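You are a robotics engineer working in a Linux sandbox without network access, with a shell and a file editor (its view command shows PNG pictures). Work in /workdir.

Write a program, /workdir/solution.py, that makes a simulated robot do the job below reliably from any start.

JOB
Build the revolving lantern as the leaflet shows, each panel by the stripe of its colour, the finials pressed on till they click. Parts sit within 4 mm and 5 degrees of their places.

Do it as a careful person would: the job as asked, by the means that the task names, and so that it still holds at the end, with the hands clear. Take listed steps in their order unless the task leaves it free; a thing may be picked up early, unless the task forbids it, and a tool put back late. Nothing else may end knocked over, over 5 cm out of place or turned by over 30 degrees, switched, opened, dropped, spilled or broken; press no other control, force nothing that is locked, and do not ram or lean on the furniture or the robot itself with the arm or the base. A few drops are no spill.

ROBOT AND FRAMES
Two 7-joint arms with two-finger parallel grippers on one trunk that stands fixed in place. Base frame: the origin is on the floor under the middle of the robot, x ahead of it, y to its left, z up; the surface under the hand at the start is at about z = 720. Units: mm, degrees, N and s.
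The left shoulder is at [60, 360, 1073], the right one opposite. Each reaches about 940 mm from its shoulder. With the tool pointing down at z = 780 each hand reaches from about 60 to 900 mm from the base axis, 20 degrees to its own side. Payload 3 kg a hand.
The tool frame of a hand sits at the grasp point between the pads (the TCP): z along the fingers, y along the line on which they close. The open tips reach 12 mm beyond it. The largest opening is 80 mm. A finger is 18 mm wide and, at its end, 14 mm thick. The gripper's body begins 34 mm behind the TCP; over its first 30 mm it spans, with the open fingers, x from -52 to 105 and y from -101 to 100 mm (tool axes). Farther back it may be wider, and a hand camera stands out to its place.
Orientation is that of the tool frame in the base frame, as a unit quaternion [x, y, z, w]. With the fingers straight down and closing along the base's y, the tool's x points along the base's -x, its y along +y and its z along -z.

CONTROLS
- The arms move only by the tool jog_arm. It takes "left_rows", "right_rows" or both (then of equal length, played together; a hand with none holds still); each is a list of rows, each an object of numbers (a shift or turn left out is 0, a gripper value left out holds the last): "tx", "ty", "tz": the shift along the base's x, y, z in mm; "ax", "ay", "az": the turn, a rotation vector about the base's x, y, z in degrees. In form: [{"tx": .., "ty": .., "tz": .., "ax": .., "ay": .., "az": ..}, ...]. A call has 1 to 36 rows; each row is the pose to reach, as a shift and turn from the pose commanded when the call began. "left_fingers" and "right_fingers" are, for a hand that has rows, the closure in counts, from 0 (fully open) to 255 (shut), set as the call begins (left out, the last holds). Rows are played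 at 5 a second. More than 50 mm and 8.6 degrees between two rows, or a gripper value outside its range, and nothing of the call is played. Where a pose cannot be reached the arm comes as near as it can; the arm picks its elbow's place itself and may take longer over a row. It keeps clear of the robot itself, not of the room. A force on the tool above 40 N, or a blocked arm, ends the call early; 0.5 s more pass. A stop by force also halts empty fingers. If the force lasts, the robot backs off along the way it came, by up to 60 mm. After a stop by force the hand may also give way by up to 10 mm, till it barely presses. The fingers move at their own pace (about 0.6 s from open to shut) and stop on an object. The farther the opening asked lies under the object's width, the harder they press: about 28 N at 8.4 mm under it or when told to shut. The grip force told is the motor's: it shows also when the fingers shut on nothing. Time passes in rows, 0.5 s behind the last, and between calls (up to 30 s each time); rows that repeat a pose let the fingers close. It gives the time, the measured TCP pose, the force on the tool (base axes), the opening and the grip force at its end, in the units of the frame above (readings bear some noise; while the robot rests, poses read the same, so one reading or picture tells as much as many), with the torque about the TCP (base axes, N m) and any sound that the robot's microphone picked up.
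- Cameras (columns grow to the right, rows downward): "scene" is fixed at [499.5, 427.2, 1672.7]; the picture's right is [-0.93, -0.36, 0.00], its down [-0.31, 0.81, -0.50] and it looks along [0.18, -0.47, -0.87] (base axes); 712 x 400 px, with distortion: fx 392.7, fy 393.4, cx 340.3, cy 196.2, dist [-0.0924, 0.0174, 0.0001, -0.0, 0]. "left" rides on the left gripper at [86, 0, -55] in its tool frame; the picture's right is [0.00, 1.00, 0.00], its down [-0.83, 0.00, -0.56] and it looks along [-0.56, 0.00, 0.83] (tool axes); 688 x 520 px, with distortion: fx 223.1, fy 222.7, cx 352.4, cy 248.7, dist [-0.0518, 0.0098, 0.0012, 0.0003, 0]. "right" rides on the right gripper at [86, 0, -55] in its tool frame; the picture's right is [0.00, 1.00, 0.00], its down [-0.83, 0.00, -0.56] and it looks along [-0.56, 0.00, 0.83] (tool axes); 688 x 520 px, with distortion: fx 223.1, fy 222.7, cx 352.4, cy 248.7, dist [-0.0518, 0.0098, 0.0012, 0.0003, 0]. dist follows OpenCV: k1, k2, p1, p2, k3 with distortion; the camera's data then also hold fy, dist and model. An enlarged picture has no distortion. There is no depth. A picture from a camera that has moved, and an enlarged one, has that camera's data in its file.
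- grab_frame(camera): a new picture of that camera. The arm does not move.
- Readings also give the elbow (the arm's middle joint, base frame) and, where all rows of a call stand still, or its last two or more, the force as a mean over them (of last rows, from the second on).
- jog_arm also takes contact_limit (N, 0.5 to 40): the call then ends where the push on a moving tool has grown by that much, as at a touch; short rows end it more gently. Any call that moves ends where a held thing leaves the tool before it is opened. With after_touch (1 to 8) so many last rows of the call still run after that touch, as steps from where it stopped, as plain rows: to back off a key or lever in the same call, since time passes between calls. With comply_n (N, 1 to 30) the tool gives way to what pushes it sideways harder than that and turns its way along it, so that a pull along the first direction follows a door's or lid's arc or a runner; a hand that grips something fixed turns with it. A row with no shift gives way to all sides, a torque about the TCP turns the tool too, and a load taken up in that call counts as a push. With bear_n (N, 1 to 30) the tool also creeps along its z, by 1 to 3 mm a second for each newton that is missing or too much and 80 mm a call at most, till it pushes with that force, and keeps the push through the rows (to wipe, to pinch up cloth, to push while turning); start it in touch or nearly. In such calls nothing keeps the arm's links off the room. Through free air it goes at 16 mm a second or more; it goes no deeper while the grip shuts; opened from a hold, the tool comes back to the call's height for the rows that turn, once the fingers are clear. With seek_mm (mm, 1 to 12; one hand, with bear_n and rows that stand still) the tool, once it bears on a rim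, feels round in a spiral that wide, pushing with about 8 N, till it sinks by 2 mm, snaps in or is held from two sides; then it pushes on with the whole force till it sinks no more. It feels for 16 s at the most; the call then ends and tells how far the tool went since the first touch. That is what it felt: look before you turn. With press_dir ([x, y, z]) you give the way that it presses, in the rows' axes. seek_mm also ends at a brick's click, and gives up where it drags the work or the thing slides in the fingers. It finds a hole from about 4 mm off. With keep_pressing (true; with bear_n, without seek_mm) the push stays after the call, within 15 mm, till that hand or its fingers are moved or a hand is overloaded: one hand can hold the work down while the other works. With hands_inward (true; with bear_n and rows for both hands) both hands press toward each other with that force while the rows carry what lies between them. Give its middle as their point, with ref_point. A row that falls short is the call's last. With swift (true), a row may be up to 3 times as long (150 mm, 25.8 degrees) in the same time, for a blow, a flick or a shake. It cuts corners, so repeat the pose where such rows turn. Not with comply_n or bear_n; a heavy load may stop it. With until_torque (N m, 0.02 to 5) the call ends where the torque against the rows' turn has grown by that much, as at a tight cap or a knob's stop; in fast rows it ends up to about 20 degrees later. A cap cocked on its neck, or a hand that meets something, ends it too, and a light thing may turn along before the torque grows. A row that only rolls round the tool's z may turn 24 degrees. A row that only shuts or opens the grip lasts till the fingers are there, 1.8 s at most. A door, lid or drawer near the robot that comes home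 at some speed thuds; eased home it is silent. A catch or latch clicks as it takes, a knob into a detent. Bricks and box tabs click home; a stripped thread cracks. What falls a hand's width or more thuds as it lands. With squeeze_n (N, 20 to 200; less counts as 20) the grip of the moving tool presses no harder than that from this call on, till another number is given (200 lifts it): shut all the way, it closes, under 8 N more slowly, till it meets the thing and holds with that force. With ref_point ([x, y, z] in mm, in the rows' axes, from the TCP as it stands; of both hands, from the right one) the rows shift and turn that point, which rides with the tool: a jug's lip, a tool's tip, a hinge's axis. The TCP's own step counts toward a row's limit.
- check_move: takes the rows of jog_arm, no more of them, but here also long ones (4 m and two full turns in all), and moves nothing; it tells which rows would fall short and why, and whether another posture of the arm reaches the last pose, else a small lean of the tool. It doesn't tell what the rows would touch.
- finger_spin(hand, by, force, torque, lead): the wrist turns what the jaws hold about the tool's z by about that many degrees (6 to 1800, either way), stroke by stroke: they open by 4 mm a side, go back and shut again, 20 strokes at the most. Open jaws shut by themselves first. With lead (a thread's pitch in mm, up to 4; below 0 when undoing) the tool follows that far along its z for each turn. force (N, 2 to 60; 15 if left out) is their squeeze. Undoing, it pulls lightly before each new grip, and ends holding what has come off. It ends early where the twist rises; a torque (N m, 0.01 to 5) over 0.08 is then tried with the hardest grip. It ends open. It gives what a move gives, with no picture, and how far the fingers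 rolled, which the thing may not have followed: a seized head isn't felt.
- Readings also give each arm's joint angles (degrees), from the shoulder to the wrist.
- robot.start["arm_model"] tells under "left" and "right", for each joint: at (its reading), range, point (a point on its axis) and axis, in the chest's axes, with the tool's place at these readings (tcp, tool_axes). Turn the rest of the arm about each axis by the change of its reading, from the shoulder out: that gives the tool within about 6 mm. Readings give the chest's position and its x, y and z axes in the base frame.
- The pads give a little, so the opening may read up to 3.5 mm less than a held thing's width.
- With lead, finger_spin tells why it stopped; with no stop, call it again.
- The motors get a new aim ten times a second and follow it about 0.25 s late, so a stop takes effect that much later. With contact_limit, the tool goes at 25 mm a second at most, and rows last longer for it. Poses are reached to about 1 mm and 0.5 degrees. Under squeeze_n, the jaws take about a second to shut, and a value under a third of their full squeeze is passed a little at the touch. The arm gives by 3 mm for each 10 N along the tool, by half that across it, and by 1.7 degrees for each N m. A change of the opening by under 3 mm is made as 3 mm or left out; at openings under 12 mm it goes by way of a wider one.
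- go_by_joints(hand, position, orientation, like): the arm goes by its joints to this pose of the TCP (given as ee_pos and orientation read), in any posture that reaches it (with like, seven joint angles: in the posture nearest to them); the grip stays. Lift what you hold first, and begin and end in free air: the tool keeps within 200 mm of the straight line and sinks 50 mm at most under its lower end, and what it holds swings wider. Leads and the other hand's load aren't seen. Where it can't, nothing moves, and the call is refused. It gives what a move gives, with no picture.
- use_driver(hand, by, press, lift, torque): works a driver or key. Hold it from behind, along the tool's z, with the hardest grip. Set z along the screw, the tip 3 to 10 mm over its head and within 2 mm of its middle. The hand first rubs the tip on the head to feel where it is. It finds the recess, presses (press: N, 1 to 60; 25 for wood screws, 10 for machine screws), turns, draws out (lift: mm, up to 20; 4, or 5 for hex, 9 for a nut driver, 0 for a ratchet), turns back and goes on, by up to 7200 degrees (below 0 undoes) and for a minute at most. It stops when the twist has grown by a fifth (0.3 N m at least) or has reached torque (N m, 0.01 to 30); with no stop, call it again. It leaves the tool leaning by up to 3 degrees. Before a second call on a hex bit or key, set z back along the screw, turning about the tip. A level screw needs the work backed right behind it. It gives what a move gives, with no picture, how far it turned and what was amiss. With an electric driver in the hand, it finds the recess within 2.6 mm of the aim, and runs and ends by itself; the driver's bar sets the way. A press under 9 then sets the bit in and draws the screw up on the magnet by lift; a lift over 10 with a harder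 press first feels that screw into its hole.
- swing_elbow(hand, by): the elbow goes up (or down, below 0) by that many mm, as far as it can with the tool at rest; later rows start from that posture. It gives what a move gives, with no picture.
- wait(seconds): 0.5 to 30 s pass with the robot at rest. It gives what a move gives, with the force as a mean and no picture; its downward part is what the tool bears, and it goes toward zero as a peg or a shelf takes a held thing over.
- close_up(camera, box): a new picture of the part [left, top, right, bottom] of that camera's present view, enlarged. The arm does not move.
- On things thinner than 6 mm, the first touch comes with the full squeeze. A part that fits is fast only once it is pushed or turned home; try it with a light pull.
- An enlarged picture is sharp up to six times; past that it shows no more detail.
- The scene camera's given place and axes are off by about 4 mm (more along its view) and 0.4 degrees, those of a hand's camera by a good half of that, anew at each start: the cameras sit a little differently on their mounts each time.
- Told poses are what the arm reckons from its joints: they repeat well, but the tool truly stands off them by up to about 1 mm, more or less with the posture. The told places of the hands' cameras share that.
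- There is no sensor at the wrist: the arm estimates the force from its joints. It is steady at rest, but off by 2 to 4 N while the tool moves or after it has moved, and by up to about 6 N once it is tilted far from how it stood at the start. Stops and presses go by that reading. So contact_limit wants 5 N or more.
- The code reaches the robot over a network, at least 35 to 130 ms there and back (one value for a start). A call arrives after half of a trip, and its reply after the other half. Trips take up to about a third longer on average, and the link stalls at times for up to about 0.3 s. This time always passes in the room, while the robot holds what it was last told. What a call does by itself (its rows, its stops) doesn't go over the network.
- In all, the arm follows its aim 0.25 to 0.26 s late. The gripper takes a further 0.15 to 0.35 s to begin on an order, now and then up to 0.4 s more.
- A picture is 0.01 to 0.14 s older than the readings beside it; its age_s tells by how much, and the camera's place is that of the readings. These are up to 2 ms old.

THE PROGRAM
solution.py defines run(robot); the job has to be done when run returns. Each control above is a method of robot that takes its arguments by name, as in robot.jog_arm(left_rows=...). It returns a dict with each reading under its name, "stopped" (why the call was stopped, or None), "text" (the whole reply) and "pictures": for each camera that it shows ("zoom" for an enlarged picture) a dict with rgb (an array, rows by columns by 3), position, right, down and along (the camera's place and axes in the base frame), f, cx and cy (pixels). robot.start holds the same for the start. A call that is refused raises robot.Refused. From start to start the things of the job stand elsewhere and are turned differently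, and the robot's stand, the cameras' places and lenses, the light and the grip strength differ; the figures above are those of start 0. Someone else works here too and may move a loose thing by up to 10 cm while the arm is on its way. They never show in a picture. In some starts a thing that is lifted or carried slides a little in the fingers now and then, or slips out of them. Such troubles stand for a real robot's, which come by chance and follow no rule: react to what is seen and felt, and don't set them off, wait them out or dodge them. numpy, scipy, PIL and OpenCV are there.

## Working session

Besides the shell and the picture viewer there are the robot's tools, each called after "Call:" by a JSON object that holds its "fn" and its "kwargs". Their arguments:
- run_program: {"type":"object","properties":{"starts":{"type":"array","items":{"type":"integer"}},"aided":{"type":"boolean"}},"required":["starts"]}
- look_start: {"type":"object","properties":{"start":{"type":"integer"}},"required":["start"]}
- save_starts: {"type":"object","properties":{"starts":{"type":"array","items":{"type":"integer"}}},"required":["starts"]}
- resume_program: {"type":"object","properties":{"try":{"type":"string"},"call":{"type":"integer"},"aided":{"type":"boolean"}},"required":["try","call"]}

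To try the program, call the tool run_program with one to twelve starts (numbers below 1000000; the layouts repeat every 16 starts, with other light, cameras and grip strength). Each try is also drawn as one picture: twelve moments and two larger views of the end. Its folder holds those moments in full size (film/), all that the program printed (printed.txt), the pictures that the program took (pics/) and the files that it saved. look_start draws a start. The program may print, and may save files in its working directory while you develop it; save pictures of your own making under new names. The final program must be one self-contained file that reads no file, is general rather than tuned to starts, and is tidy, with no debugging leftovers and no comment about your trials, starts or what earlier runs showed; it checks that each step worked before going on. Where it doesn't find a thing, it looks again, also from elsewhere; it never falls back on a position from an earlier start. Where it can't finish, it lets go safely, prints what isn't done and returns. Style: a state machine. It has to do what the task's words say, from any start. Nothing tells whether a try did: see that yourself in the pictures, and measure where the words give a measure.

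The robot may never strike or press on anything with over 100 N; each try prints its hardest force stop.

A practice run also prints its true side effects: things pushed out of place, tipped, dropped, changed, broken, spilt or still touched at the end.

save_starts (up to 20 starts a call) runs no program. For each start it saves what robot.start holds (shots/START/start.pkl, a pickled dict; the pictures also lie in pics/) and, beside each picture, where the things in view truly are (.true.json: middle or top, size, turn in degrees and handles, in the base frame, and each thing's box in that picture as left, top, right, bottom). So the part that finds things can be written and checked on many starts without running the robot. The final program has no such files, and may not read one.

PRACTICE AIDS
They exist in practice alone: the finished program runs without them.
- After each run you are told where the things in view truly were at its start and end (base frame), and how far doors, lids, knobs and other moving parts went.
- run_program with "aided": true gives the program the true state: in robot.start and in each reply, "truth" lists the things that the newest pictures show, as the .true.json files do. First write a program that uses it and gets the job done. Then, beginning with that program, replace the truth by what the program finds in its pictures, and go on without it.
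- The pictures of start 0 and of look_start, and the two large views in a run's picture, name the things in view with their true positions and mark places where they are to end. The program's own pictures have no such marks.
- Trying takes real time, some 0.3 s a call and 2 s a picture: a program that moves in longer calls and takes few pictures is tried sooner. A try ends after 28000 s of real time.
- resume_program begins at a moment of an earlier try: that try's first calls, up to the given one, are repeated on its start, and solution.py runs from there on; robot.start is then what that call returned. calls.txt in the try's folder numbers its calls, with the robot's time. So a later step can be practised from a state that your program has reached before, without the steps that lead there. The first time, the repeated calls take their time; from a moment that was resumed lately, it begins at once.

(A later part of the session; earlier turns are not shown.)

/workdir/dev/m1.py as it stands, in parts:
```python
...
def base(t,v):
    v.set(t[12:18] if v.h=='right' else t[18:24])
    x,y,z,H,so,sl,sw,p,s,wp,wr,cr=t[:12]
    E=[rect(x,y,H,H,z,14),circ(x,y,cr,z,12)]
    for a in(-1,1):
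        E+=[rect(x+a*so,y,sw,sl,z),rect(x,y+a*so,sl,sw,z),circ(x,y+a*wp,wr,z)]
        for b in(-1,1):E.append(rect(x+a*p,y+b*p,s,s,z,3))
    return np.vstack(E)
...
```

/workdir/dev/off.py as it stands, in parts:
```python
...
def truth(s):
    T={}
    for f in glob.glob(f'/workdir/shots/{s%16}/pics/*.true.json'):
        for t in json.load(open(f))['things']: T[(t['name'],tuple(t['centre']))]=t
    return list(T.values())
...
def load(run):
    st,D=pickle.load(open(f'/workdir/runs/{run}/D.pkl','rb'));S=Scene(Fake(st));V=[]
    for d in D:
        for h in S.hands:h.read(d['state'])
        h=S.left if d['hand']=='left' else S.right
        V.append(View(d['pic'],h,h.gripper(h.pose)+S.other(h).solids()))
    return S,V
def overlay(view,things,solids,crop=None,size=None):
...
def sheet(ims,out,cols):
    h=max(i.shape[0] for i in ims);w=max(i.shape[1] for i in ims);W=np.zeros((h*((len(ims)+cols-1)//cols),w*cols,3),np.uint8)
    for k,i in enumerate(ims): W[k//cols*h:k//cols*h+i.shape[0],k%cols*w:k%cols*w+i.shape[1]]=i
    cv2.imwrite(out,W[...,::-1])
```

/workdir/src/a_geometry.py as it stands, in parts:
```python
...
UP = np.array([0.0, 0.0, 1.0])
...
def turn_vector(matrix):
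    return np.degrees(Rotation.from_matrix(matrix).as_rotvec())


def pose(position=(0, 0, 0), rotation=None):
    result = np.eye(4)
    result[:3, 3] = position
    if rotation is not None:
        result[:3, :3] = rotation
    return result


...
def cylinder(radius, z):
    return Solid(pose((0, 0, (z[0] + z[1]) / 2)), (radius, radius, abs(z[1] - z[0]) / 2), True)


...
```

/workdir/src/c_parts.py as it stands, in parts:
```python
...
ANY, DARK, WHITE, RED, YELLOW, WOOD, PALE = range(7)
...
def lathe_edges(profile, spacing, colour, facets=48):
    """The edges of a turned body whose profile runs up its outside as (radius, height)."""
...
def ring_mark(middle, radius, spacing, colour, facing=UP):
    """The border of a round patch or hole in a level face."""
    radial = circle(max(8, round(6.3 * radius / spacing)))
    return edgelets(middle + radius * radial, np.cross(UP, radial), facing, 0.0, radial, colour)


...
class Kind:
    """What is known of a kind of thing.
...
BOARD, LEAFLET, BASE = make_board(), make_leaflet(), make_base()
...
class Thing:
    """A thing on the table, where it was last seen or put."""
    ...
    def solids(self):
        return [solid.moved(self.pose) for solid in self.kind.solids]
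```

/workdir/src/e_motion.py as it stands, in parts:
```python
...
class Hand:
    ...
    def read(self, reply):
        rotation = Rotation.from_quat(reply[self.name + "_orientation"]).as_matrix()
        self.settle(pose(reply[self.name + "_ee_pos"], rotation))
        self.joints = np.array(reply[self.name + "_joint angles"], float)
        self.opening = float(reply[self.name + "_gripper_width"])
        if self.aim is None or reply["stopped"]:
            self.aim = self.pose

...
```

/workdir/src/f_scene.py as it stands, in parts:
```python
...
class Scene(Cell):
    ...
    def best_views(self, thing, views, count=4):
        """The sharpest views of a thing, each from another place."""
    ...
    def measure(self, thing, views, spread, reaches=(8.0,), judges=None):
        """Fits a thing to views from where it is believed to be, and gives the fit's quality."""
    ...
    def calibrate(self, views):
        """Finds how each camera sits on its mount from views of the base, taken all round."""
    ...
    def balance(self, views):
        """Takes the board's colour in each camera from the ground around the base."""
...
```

View /workdir/start0/pics/000_scene.png

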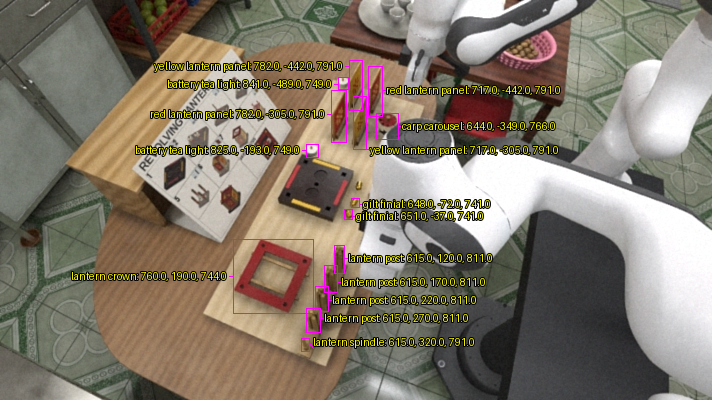

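View /workdir/m0.png

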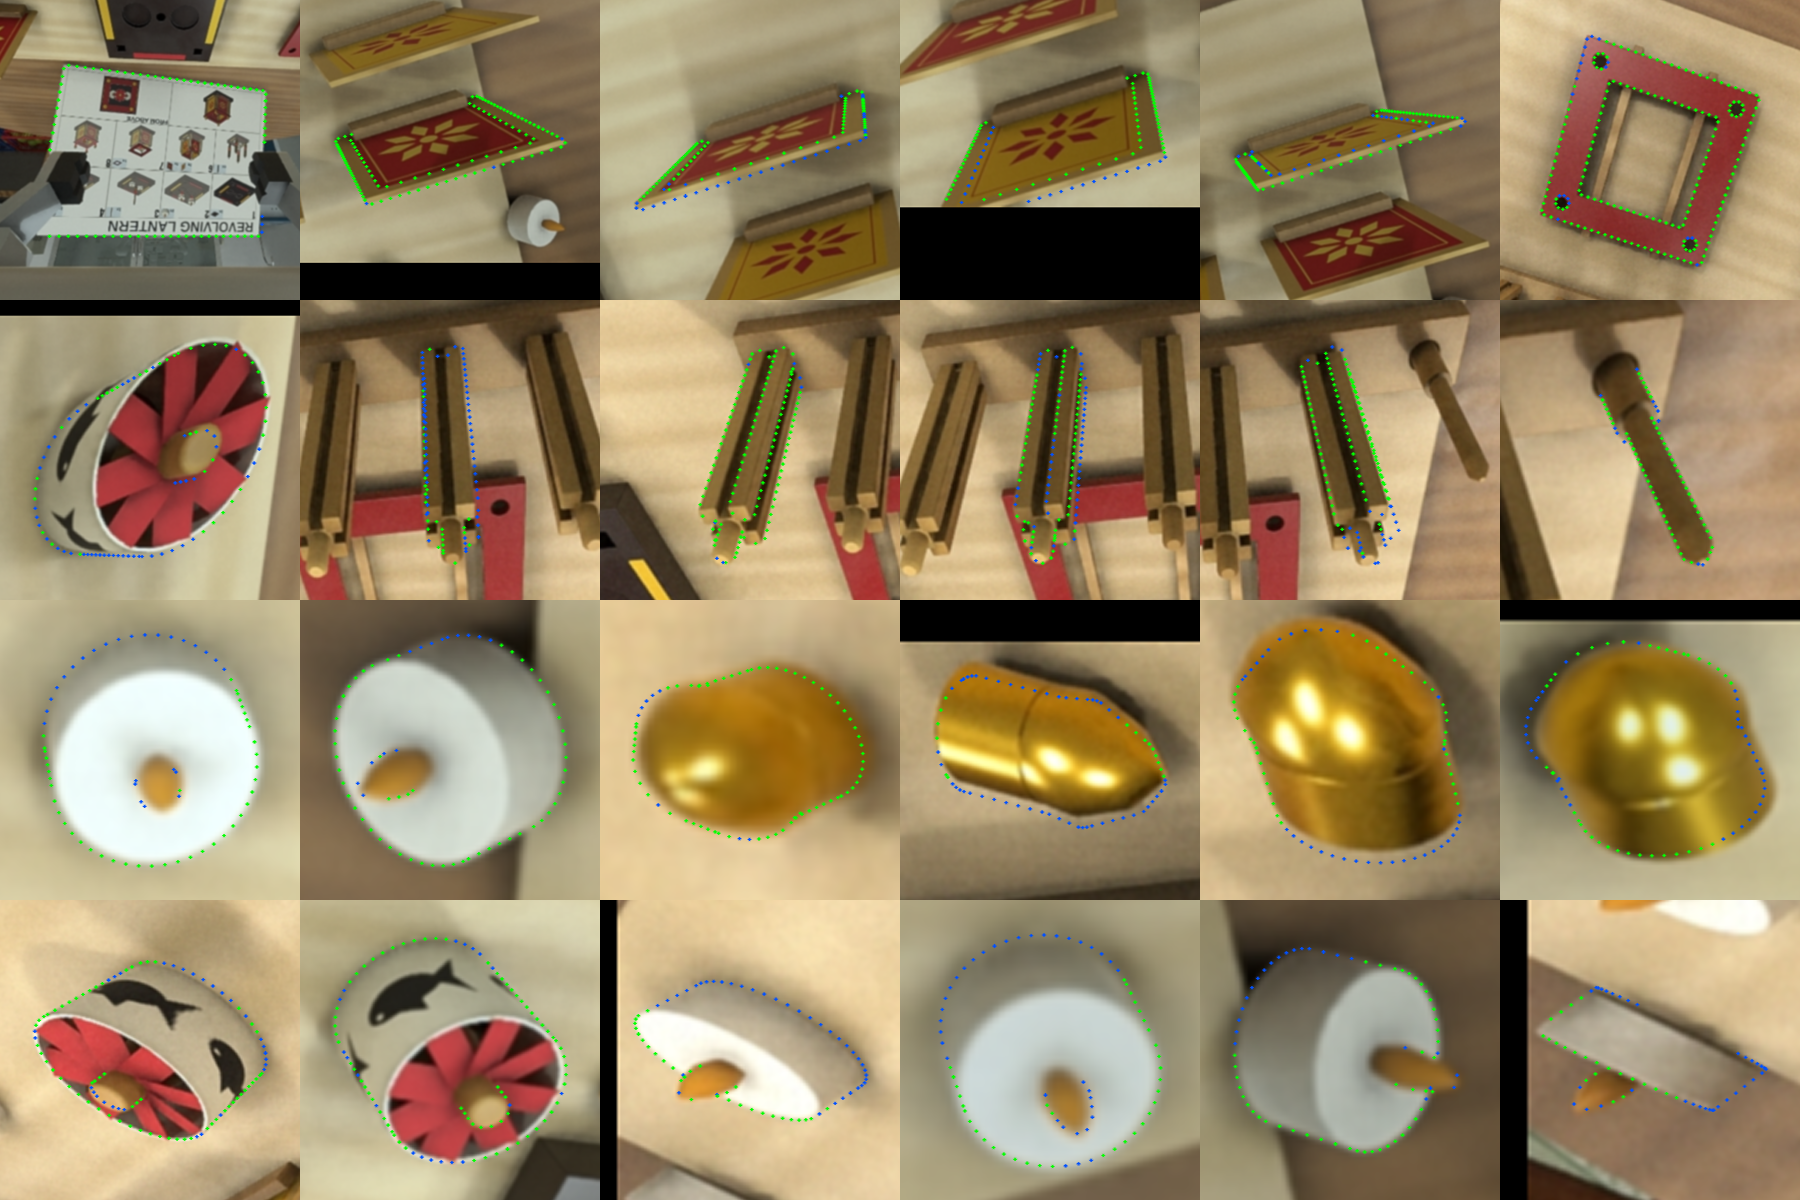

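```bash
cd /workdir && ls; ls runs; python dev/v1.py 012_start2 012_start10 2>&1 | cut -c1-150; python - <<'E'
import json,glob
for f in glob.glob('/workdir/shots/2/pics/*scene*.true.json'):
    for t in json.load(open(f))['things']: print({k:v for k,v in t.items() if k!='box'})
E
```

```text
a.png
b.png
dev
ls_truth.py
m0.png
m1.png
pics
runs
shots
solution.py
src
start0
002_start0
003_start0
004_start0
005_start0
006_start15
007_start0
008_start0
009_start0
009_start11
009_start7
010_start0
011_start3
012_start10
012_start12
012_start14
012_start2
012_start2
   base 0.71 q0.80 [757.3  18.4 745.4] yaw -0 tilt 0 0.2s
calib 0.8012942696579007 [759.9  19.9 731.2] -0.13731012973979234 [array([ 0.7,  1.2,  1.2, -0.1,  0.1, -0.5]), array([ 0.6, -0.7, -2.1, -0. ,  1.6, -
[array([220.1, 195. , 149. ]), array([191.5, 183. , 147. ])]
board 0.7737959049628151 [-40.8  -0.3 -14.7] -0.14287483600577175
   leaflet 0.83 q0.88 [1016.    35.2  845.1] yaw -9 tilt 3 1.3s
   red panel 0.81 q0.62 [ 716.5 -342.4  790.8] yaw 90 tilt 2 err [-0.5 -0.4 -0.2] 2 2.1s
   red panel 0.74 q0.58 [ 782.  -205.5  790.7] yaw 90 tilt 2 err [-0.  -0.5 -0.3] 2 2.1s
   yellow panel 0.78 q0.58 [ 716.7 -205.1  790.9] yaw 90 tilt 2 err [-0.3 -0.1 -0.1] 2 2.7s
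   yellow panel 0.74 q0.60 [ 781.2 -342.9  790.2] yaw 90 tilt 2 err [-0.8 -0.9 -0.8] 2 2.8s
   crown 0.83 q0.77 [761.6 290.5 739.2] yaw -0 tilt 0 err [ 1.6  0.5 -4.8] 0 3.1s
   carousel 0.90 q0.59 [ 634.7 -126.8  764.5] yaw -0 tilt 0 err [-0.3  1.2 -1.5] 0 3.4s
   post 0.78 q0.69 [615.8 319.8 810.6] yaw 88 tilt 0 err [ 0.8 -0.2 -0.4] 0 3.8s
   post 0.78 q0.66 [615.3 219.3 810. ] yaw -1 tilt 0 err [ 0.3 -0.7 -1. ] 0 3.9s
   post 0.78 q0.70 [615.7 269.8 810.5] yaw 90 tilt 0 err [ 0.7 -0.2 -0.5] 0 3.9s
   post 0.71 q0.65 [614.9 371.8 811.2] yaw 22 tilt 0 err [-0.1  1.8  0.2] 0 4.0s
   spindle 0.86 q0.69 [616.3 419.2 790.3] yaw -0 tilt 0 err [ 1.3 -0.8 -0.7] 0 4.5s
   tea light 0.78 q0.47 [ 593.7 -292.4  747.6] yaw 3 tilt 0 err [-0.3 -0.4 -1.4] 0 4.8s
   tea light 0.74 q0.57 [ 609.8 -416.5  741. ] yaw -92 tilt 29 err [-1.2 -0.5 -2. ] 27 5.0s
   finial 0.91 q0.83 [610.1  50.1 743.7] yaw 0 tilt 1 err [ 0.1  0.1 -0.3] 0 6.1s
   finial 0.81 q0.78 [652.4  17.9 740.2] yaw 65 tilt 88 err [-0.6 -0.1 -0.8] 87 6.7s
   finial 0.79 q0.83 [650.9 -33.7 740. ] yaw 146 tilt 88 7.3s
   finial 0.71 q0.81 [637.3  85.2 740.2] yaw -129 tilt 87 err [ 0.3  0.2 -0.8] 87 7.8s
012_start10
   base 0.25 q0.17 [ 990.1 -205.6  746. ] yaw 53 tilt 1 0.2s
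   base 0.25 q0.16 [ 966.8 -184.   746.2] yaw 51 tilt 0 0.2s
   base 0.25 q0.15 [ 937.5 -139.8  745.9] yaw 57 tilt 0 0.3s
   base 0.24 q0.14 [ 917.4 -127.9  745.8] yaw 60 tilt 0 0.3s
   base 0.23 q0.14 [701.6  -2.1 745.9] yaw 72 tilt 0 0.3s
Traceback (most recent call last):
  File "/workdir/dev/v1.py", line 8, in <module>
    f=[S.find(BASE,1,[v],WORK_AREA) for v in V[:1]];S.base=S.things[0]
                                                           ~~~~~~~~^^^
IndexError: list index out of range
{'name': 'lantern post', 'centre': [615.0, 370.0, 811.0], 'size': [19.0, 19.0, 158.0], 'yaw': -90.0, 'tilt': 0, 'foot_top_z': [732.0, 890.0]}
{'name': 'red lantern panel', 'centre': [782.0, -205.0, 791.0], 'size': [104.0, 3.0, 118.0], 'yaw': -90.0, 'tilt': 2, 'foot_top_z': [732.0, 850.0]}
{'name': 'lantern post', 'centre': [615.0, 320.0, 811.0], 'size': [19.0, 19.0, 158.0], 'yaw': -90.0, 'tilt': 0, 'foot_top_z': [732.0, 890.0]}
{'name': 'yellow lantern panel', 'centre': [717.0, -205.0, 791.0], 'size': [104.0, 3.0, 118.0], 'yaw': -90.0, 'tilt': 2, 'foot_top_z': [732.0, 850.0]}
{'name': 'lantern post', 'centre': [615.0, 270.0, 811.0], 'size': [19.0, 19.0, 158.0], 'yaw': -90.0, 'tilt': 0, 'foot_top_z': [732.0, 890.0]}
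{'name': 'red lantern panel', 'centre': [717.0, -342.0, 791.0], 'size': [104.0, 3.0, 118.0], 'yaw': -90.0, 'tilt': 2, 'foot_top_z': [732.0, 850.0]}
{'name': 'lantern post', 'centre': [615.0, 220.0, 811.0], 'size': [19.0, 19.0, 158.0], 'yaw': -90.0, 'tilt': 0, 'foot_top_z': [732.0, 890.0]}
{'name': 'yellow lantern panel', 'centre': [782.0, -342.0, 791.0], 'size': [104.0, 3.0, 118.0], 'yaw': -90.0, 'tilt': 2, 'foot_top_z': [732.0, 850.0]}
{'name': 'battery tea light', 'centre': [611.0, -416.0, 743.0], 'size': [35.0, 35.0, 34.0], 'yaw': 86.0, 'tilt': 27, 'foot_top_z': [719.0, 766.0]}
{'name': 'battery tea light', 'centre': [594.0, -292.0, 749.0], 'size': [35.0, 35.0, 34.0], 'yaw': -70.0, 'tilt': 0, 'foot_top_z': [732.0, 766.0]}
{'name': 'lantern spindle', 'centre': [615.0, 420.0, 791.0], 'size': [12.0, 12.0, 118.0], 'yaw': -90.0, 'tilt': 0, 'foot_top_z': [732.0, 850.0]}
{'name': 'carp carousel', 'centre': [635.0, -128.0, 766.0], 'size': [57.0, 57.0, 68.0], 'yaw': -1.0, 'tilt': 0, 'foot_top_z': [732.0, 800.0]}
{'name': 'lantern crown', 'centre': [760.0, 290.0, 744.0], 'size': [146.0, 146.0, 8.0], 'yaw': -90.0, 'tilt': 0, 'foot_top_z': [740.0, 748.0]}
{'name': 'gilt finial', 'centre': [637.0, 85.0, 741.0], 'size': [18.0, 18.0, 25.0], 'yaw': 134.0, 'tilt': 87, 'foot_top_z': [728.0, 753.0]}
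{'name': 'gilt finial', 'centre': [610.0, 50.0, 744.0], 'size': [18.0, 18.0, 25.0], 'yaw': -90.0, 'tilt': 0, 'foot_top_z': [732.0, 757.0]}
{'name': 'gilt finial', 'centre': [653.0, 18.0, 741.0], 'size': [18.0, 18.0, 25.0], 'yaw': 160.0, 'tilt': 87, 'foot_top_z': [728.0, 753.0]}
```

```bash
cd /workdir && ls runs/012_start2 runs/012_start2/pics | head -20; head -5 runs/012_start2/calls.txt | cut -c1-200; cat runs/012_start2/pics/001_zoom.json 2>/dev/null | cut -c1-600
cat > dev/v2.py <<'E'
exec(open('/workdir/dev/off.py').read())
SS=[]
for run in ['012_start2','012_start10','012_start12','012_start14','011_start3']:
    S,V=load(run);s=int(run.split('start')[1]);T=truth(s)
    B=[t for t in T if 'crown' in t['name']][0]['centre'];B=np.array([B[0],B[1]-270,732.])
    S.base=Thing(BASE,pose(B));S.things.append(S.base)
    q=S.calibrate(V[2:]);S.balance(V[2:])
    print(run,'%.2f'%q,S.base.pose[:3,3]-B,[np.r_[h.mount_error[:3,3],turn_vector(h.mount_error[:3,:3])*10] for h in S.hands])
    SS.append((S,V,T))
def scan(name,make,values,half):
    for v in values:
        k=make(v);out=[]
        for S,V,T in SS:
            for t in T:
                if name in t['name'] and t['tilt']==0:
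                    th=Thing(k,pose(np.array(t['centre'])-(0,0,half)));z=th.pose[2,3]
                    vs=S.best_views(th,V[2:],5)
                    if len(vs)<3: continue
                    q=S.measure(th,vs,(2,2,2,.3,.3,.1),(3,));out.append((q,th.pose[2,3]-z))
        out=np.array(out);print(name,v,'q %.3f dz %.2f sd %.2f n %d'%(out[:,0].mean(),out[:,1].mean(),out[:,1].std(),len(out)))
def tl(v):
    h,r,zc,hh=v
    prof=[(r*math.cos(a),zc+hh*math.sin(a)) for a in np.radians([-50,-20,10,40,65,88])]
    return Kind('t',[cylinder(17.5,(0,h)),cylinder(3,(h,33))],[lathe_edges([(0,0),(17.5,0),(17.5,h),(0,h)],3,WHITE),ring_mark(UP*h,17.5,3,WHITE),lathe_edges(prof,2,ANY)],36)
scan('tea',tl,[(16,4,25,9),(17,4,25,9),(18,4,25,9),(19,4,25,9),(18,3.5,25,9),(18,4,26,8),(18,3.5,26,8),(16,3.5,25,9)],17)
def car(v):
    h,r,lo=v
    return Kind('c',[cylinder(28.5,(lo,h)),cylinder(r,(h,68))],[lathe_edges([(0,lo),(28.5,lo),(28.5,h),(0,h)],4,ANY),ring_mark(UP*h,28.5,4,ANY),lathe_edges([(r,58),(r,68),(0,68)],2,ANY),ring_mark(UP*68,r,2,ANY)],36)
scan('carou',car,[(54,6.4,0),(55,6.4,0),(56,6.4,0),(57,6.4,0),(56,6,0),(56,7,0),(55,6,0),(54,6,0)],34)
E
python dev/v2.py
```

```text
runs/012_start2:
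D.pkl
calls.txt
film
film.png
pics
printed.txt
solution.py

runs/012_start2/pics:
000_left.json
000_left.png
000_right.json
000_right.png
000_scene.json
000_scene.png
001_zoom.json
001_zoom.png
002_zoom.json
002_zoom.png
1 0.1 s close_up
2 0.1 s close_up
3 2.0 s jog_arm
4 2.0 s close_up
5 2.1 s close_up
{"position": [543.2, 260.8, 1105.8], "right": [0.0012, 1.0, -0.0004], "down": [0.8274, -0.0008, 0.5616], "along": [0.5616, -0.001, -0.8274], "f": 332.7, "cx": 565.9, "cy": 366.3, "age_s": 0.026}
012_start2 0.81 [-0.1 -0.3 -0.3] [array([ 0.5,  0.6,  0.3, -1.7,  0.3, -0.4]), array([ 0.4, -0.9, -2.6, -0.8,  1.8, -1.3])]
012_start10 0.77 [-0.2 -0.1 -0.1] [array([ 1.1, -0.1, -1.2,  0.2,  1.2, -2.8]), array([-0.7, -1.6, -2.8,  0.6,  0.2, -0.1])]
012_start12 0.82 [-1.5  1.4 -0.2] [array([-0.3,  1.1,  0.4, -1.5, -0.5, -0.4]), array([-2.2, -0.2,  1.8, -0. ,  0.9, -2.4])]
012_start14 0.83 [-0.8  1.2  0.4] [array([ 0.6,  1.3, -1.9,  0.3,  1.1,  0.3]), array([-1.1, -1.5,  4.2,  1.3, -0.2,  0.8])]
011_start3 0.72 [-0.2  1.3 -0.2] [array([ 0.6,  2.2, -5.1,  0.2, -0. ,  1.9]), array([-1.1,  0.5,  3.3,  1.2,  1.1, -0.1])]
tea (16, 4, 25, 9) q 0.579 dz 1.33 sd 0.54 n 6
tea (17, 4, 25, 9) q 0.576 dz 0.35 sd 0.57 n 6
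tea (18, 4, 25, 9) q 0.579 dz -0.61 sd 0.57 n 6
tea (19, 4, 25, 9) q 0.603 dz -1.55 sd 0.57 n 6
tea (18, 3.5, 25, 9) q 0.598 dz -0.64 sd 0.52 n 6
tea (18, 4, 26, 8) q 0.573 dz -0.60 sd 0.55 n 6
tea (18, 3.5, 26, 8) q 0.589 dz -0.65 sd 0.51 n 6
tea (16, 3.5, 25, 9) q 0.590 dz 1.33 sd 0.52 n 6
carou (54, 6.4, 0) q 0.696 dz -1.27 sd 0.61 n 4
carou (55, 6.4, 0) q 0.682 dz -1.56 sd 0.17 n 4
carou (56, 6.4, 0) q 0.666 dz -1.26 sd 0.74 n 4
carou (57, 6.4, 0) q 0.678 dz -1.40 sd 0.70 n 4
carou (56, 6, 0) q 0.668 dz -1.02 sd 0.95 n 4
carou (56, 7, 0) q 0.630 dz -1.92 sd 0.59 n 4
carou (55, 6, 0) q 0.679 dz -1.22 sd 0.18 n 4
carou (54, 6, 0) q 0.693 dz -1.14 sd 0.56 n 4
```

```bash
cd /workdir && python - <<'E'
import re
s=open('dev/v2.py').read()
s=s[:s.index('def scan')]+s[s.index('def tl'):s.index("scan('tea'")]+s[s.index('def car'):s.index("scan('carou'")]
s+='''
ims=[]
for name,k,half in (('tea',tl((17.3,3.6,25,9)),17),('carou',car((54,6.2,0)),34)):
    n=0
    for S,V,T in SS[1:]:
        for t in T:
            if name in t['name'] and t['tilt']==0 and n<2:
                th=Thing(k,pose(np.array(t['centre'])-(0,0,half)))
                vs=S.best_views(th,V[2:],4)
                if len(vs)<3: continue
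                n+=1;q=S.measure(th,vs,(2,2,.1,.1,.1,.1),(3,))
                ims+=[overlay(v,[th],th.solids(),th,400) for v in vs[:2]]
sheet(ims,'/workdir/m0.png',4)
'''
open('dev/v3.py','w').write(s)
E
python dev/v3.py >/dev/null
```

```text
(no output)
```

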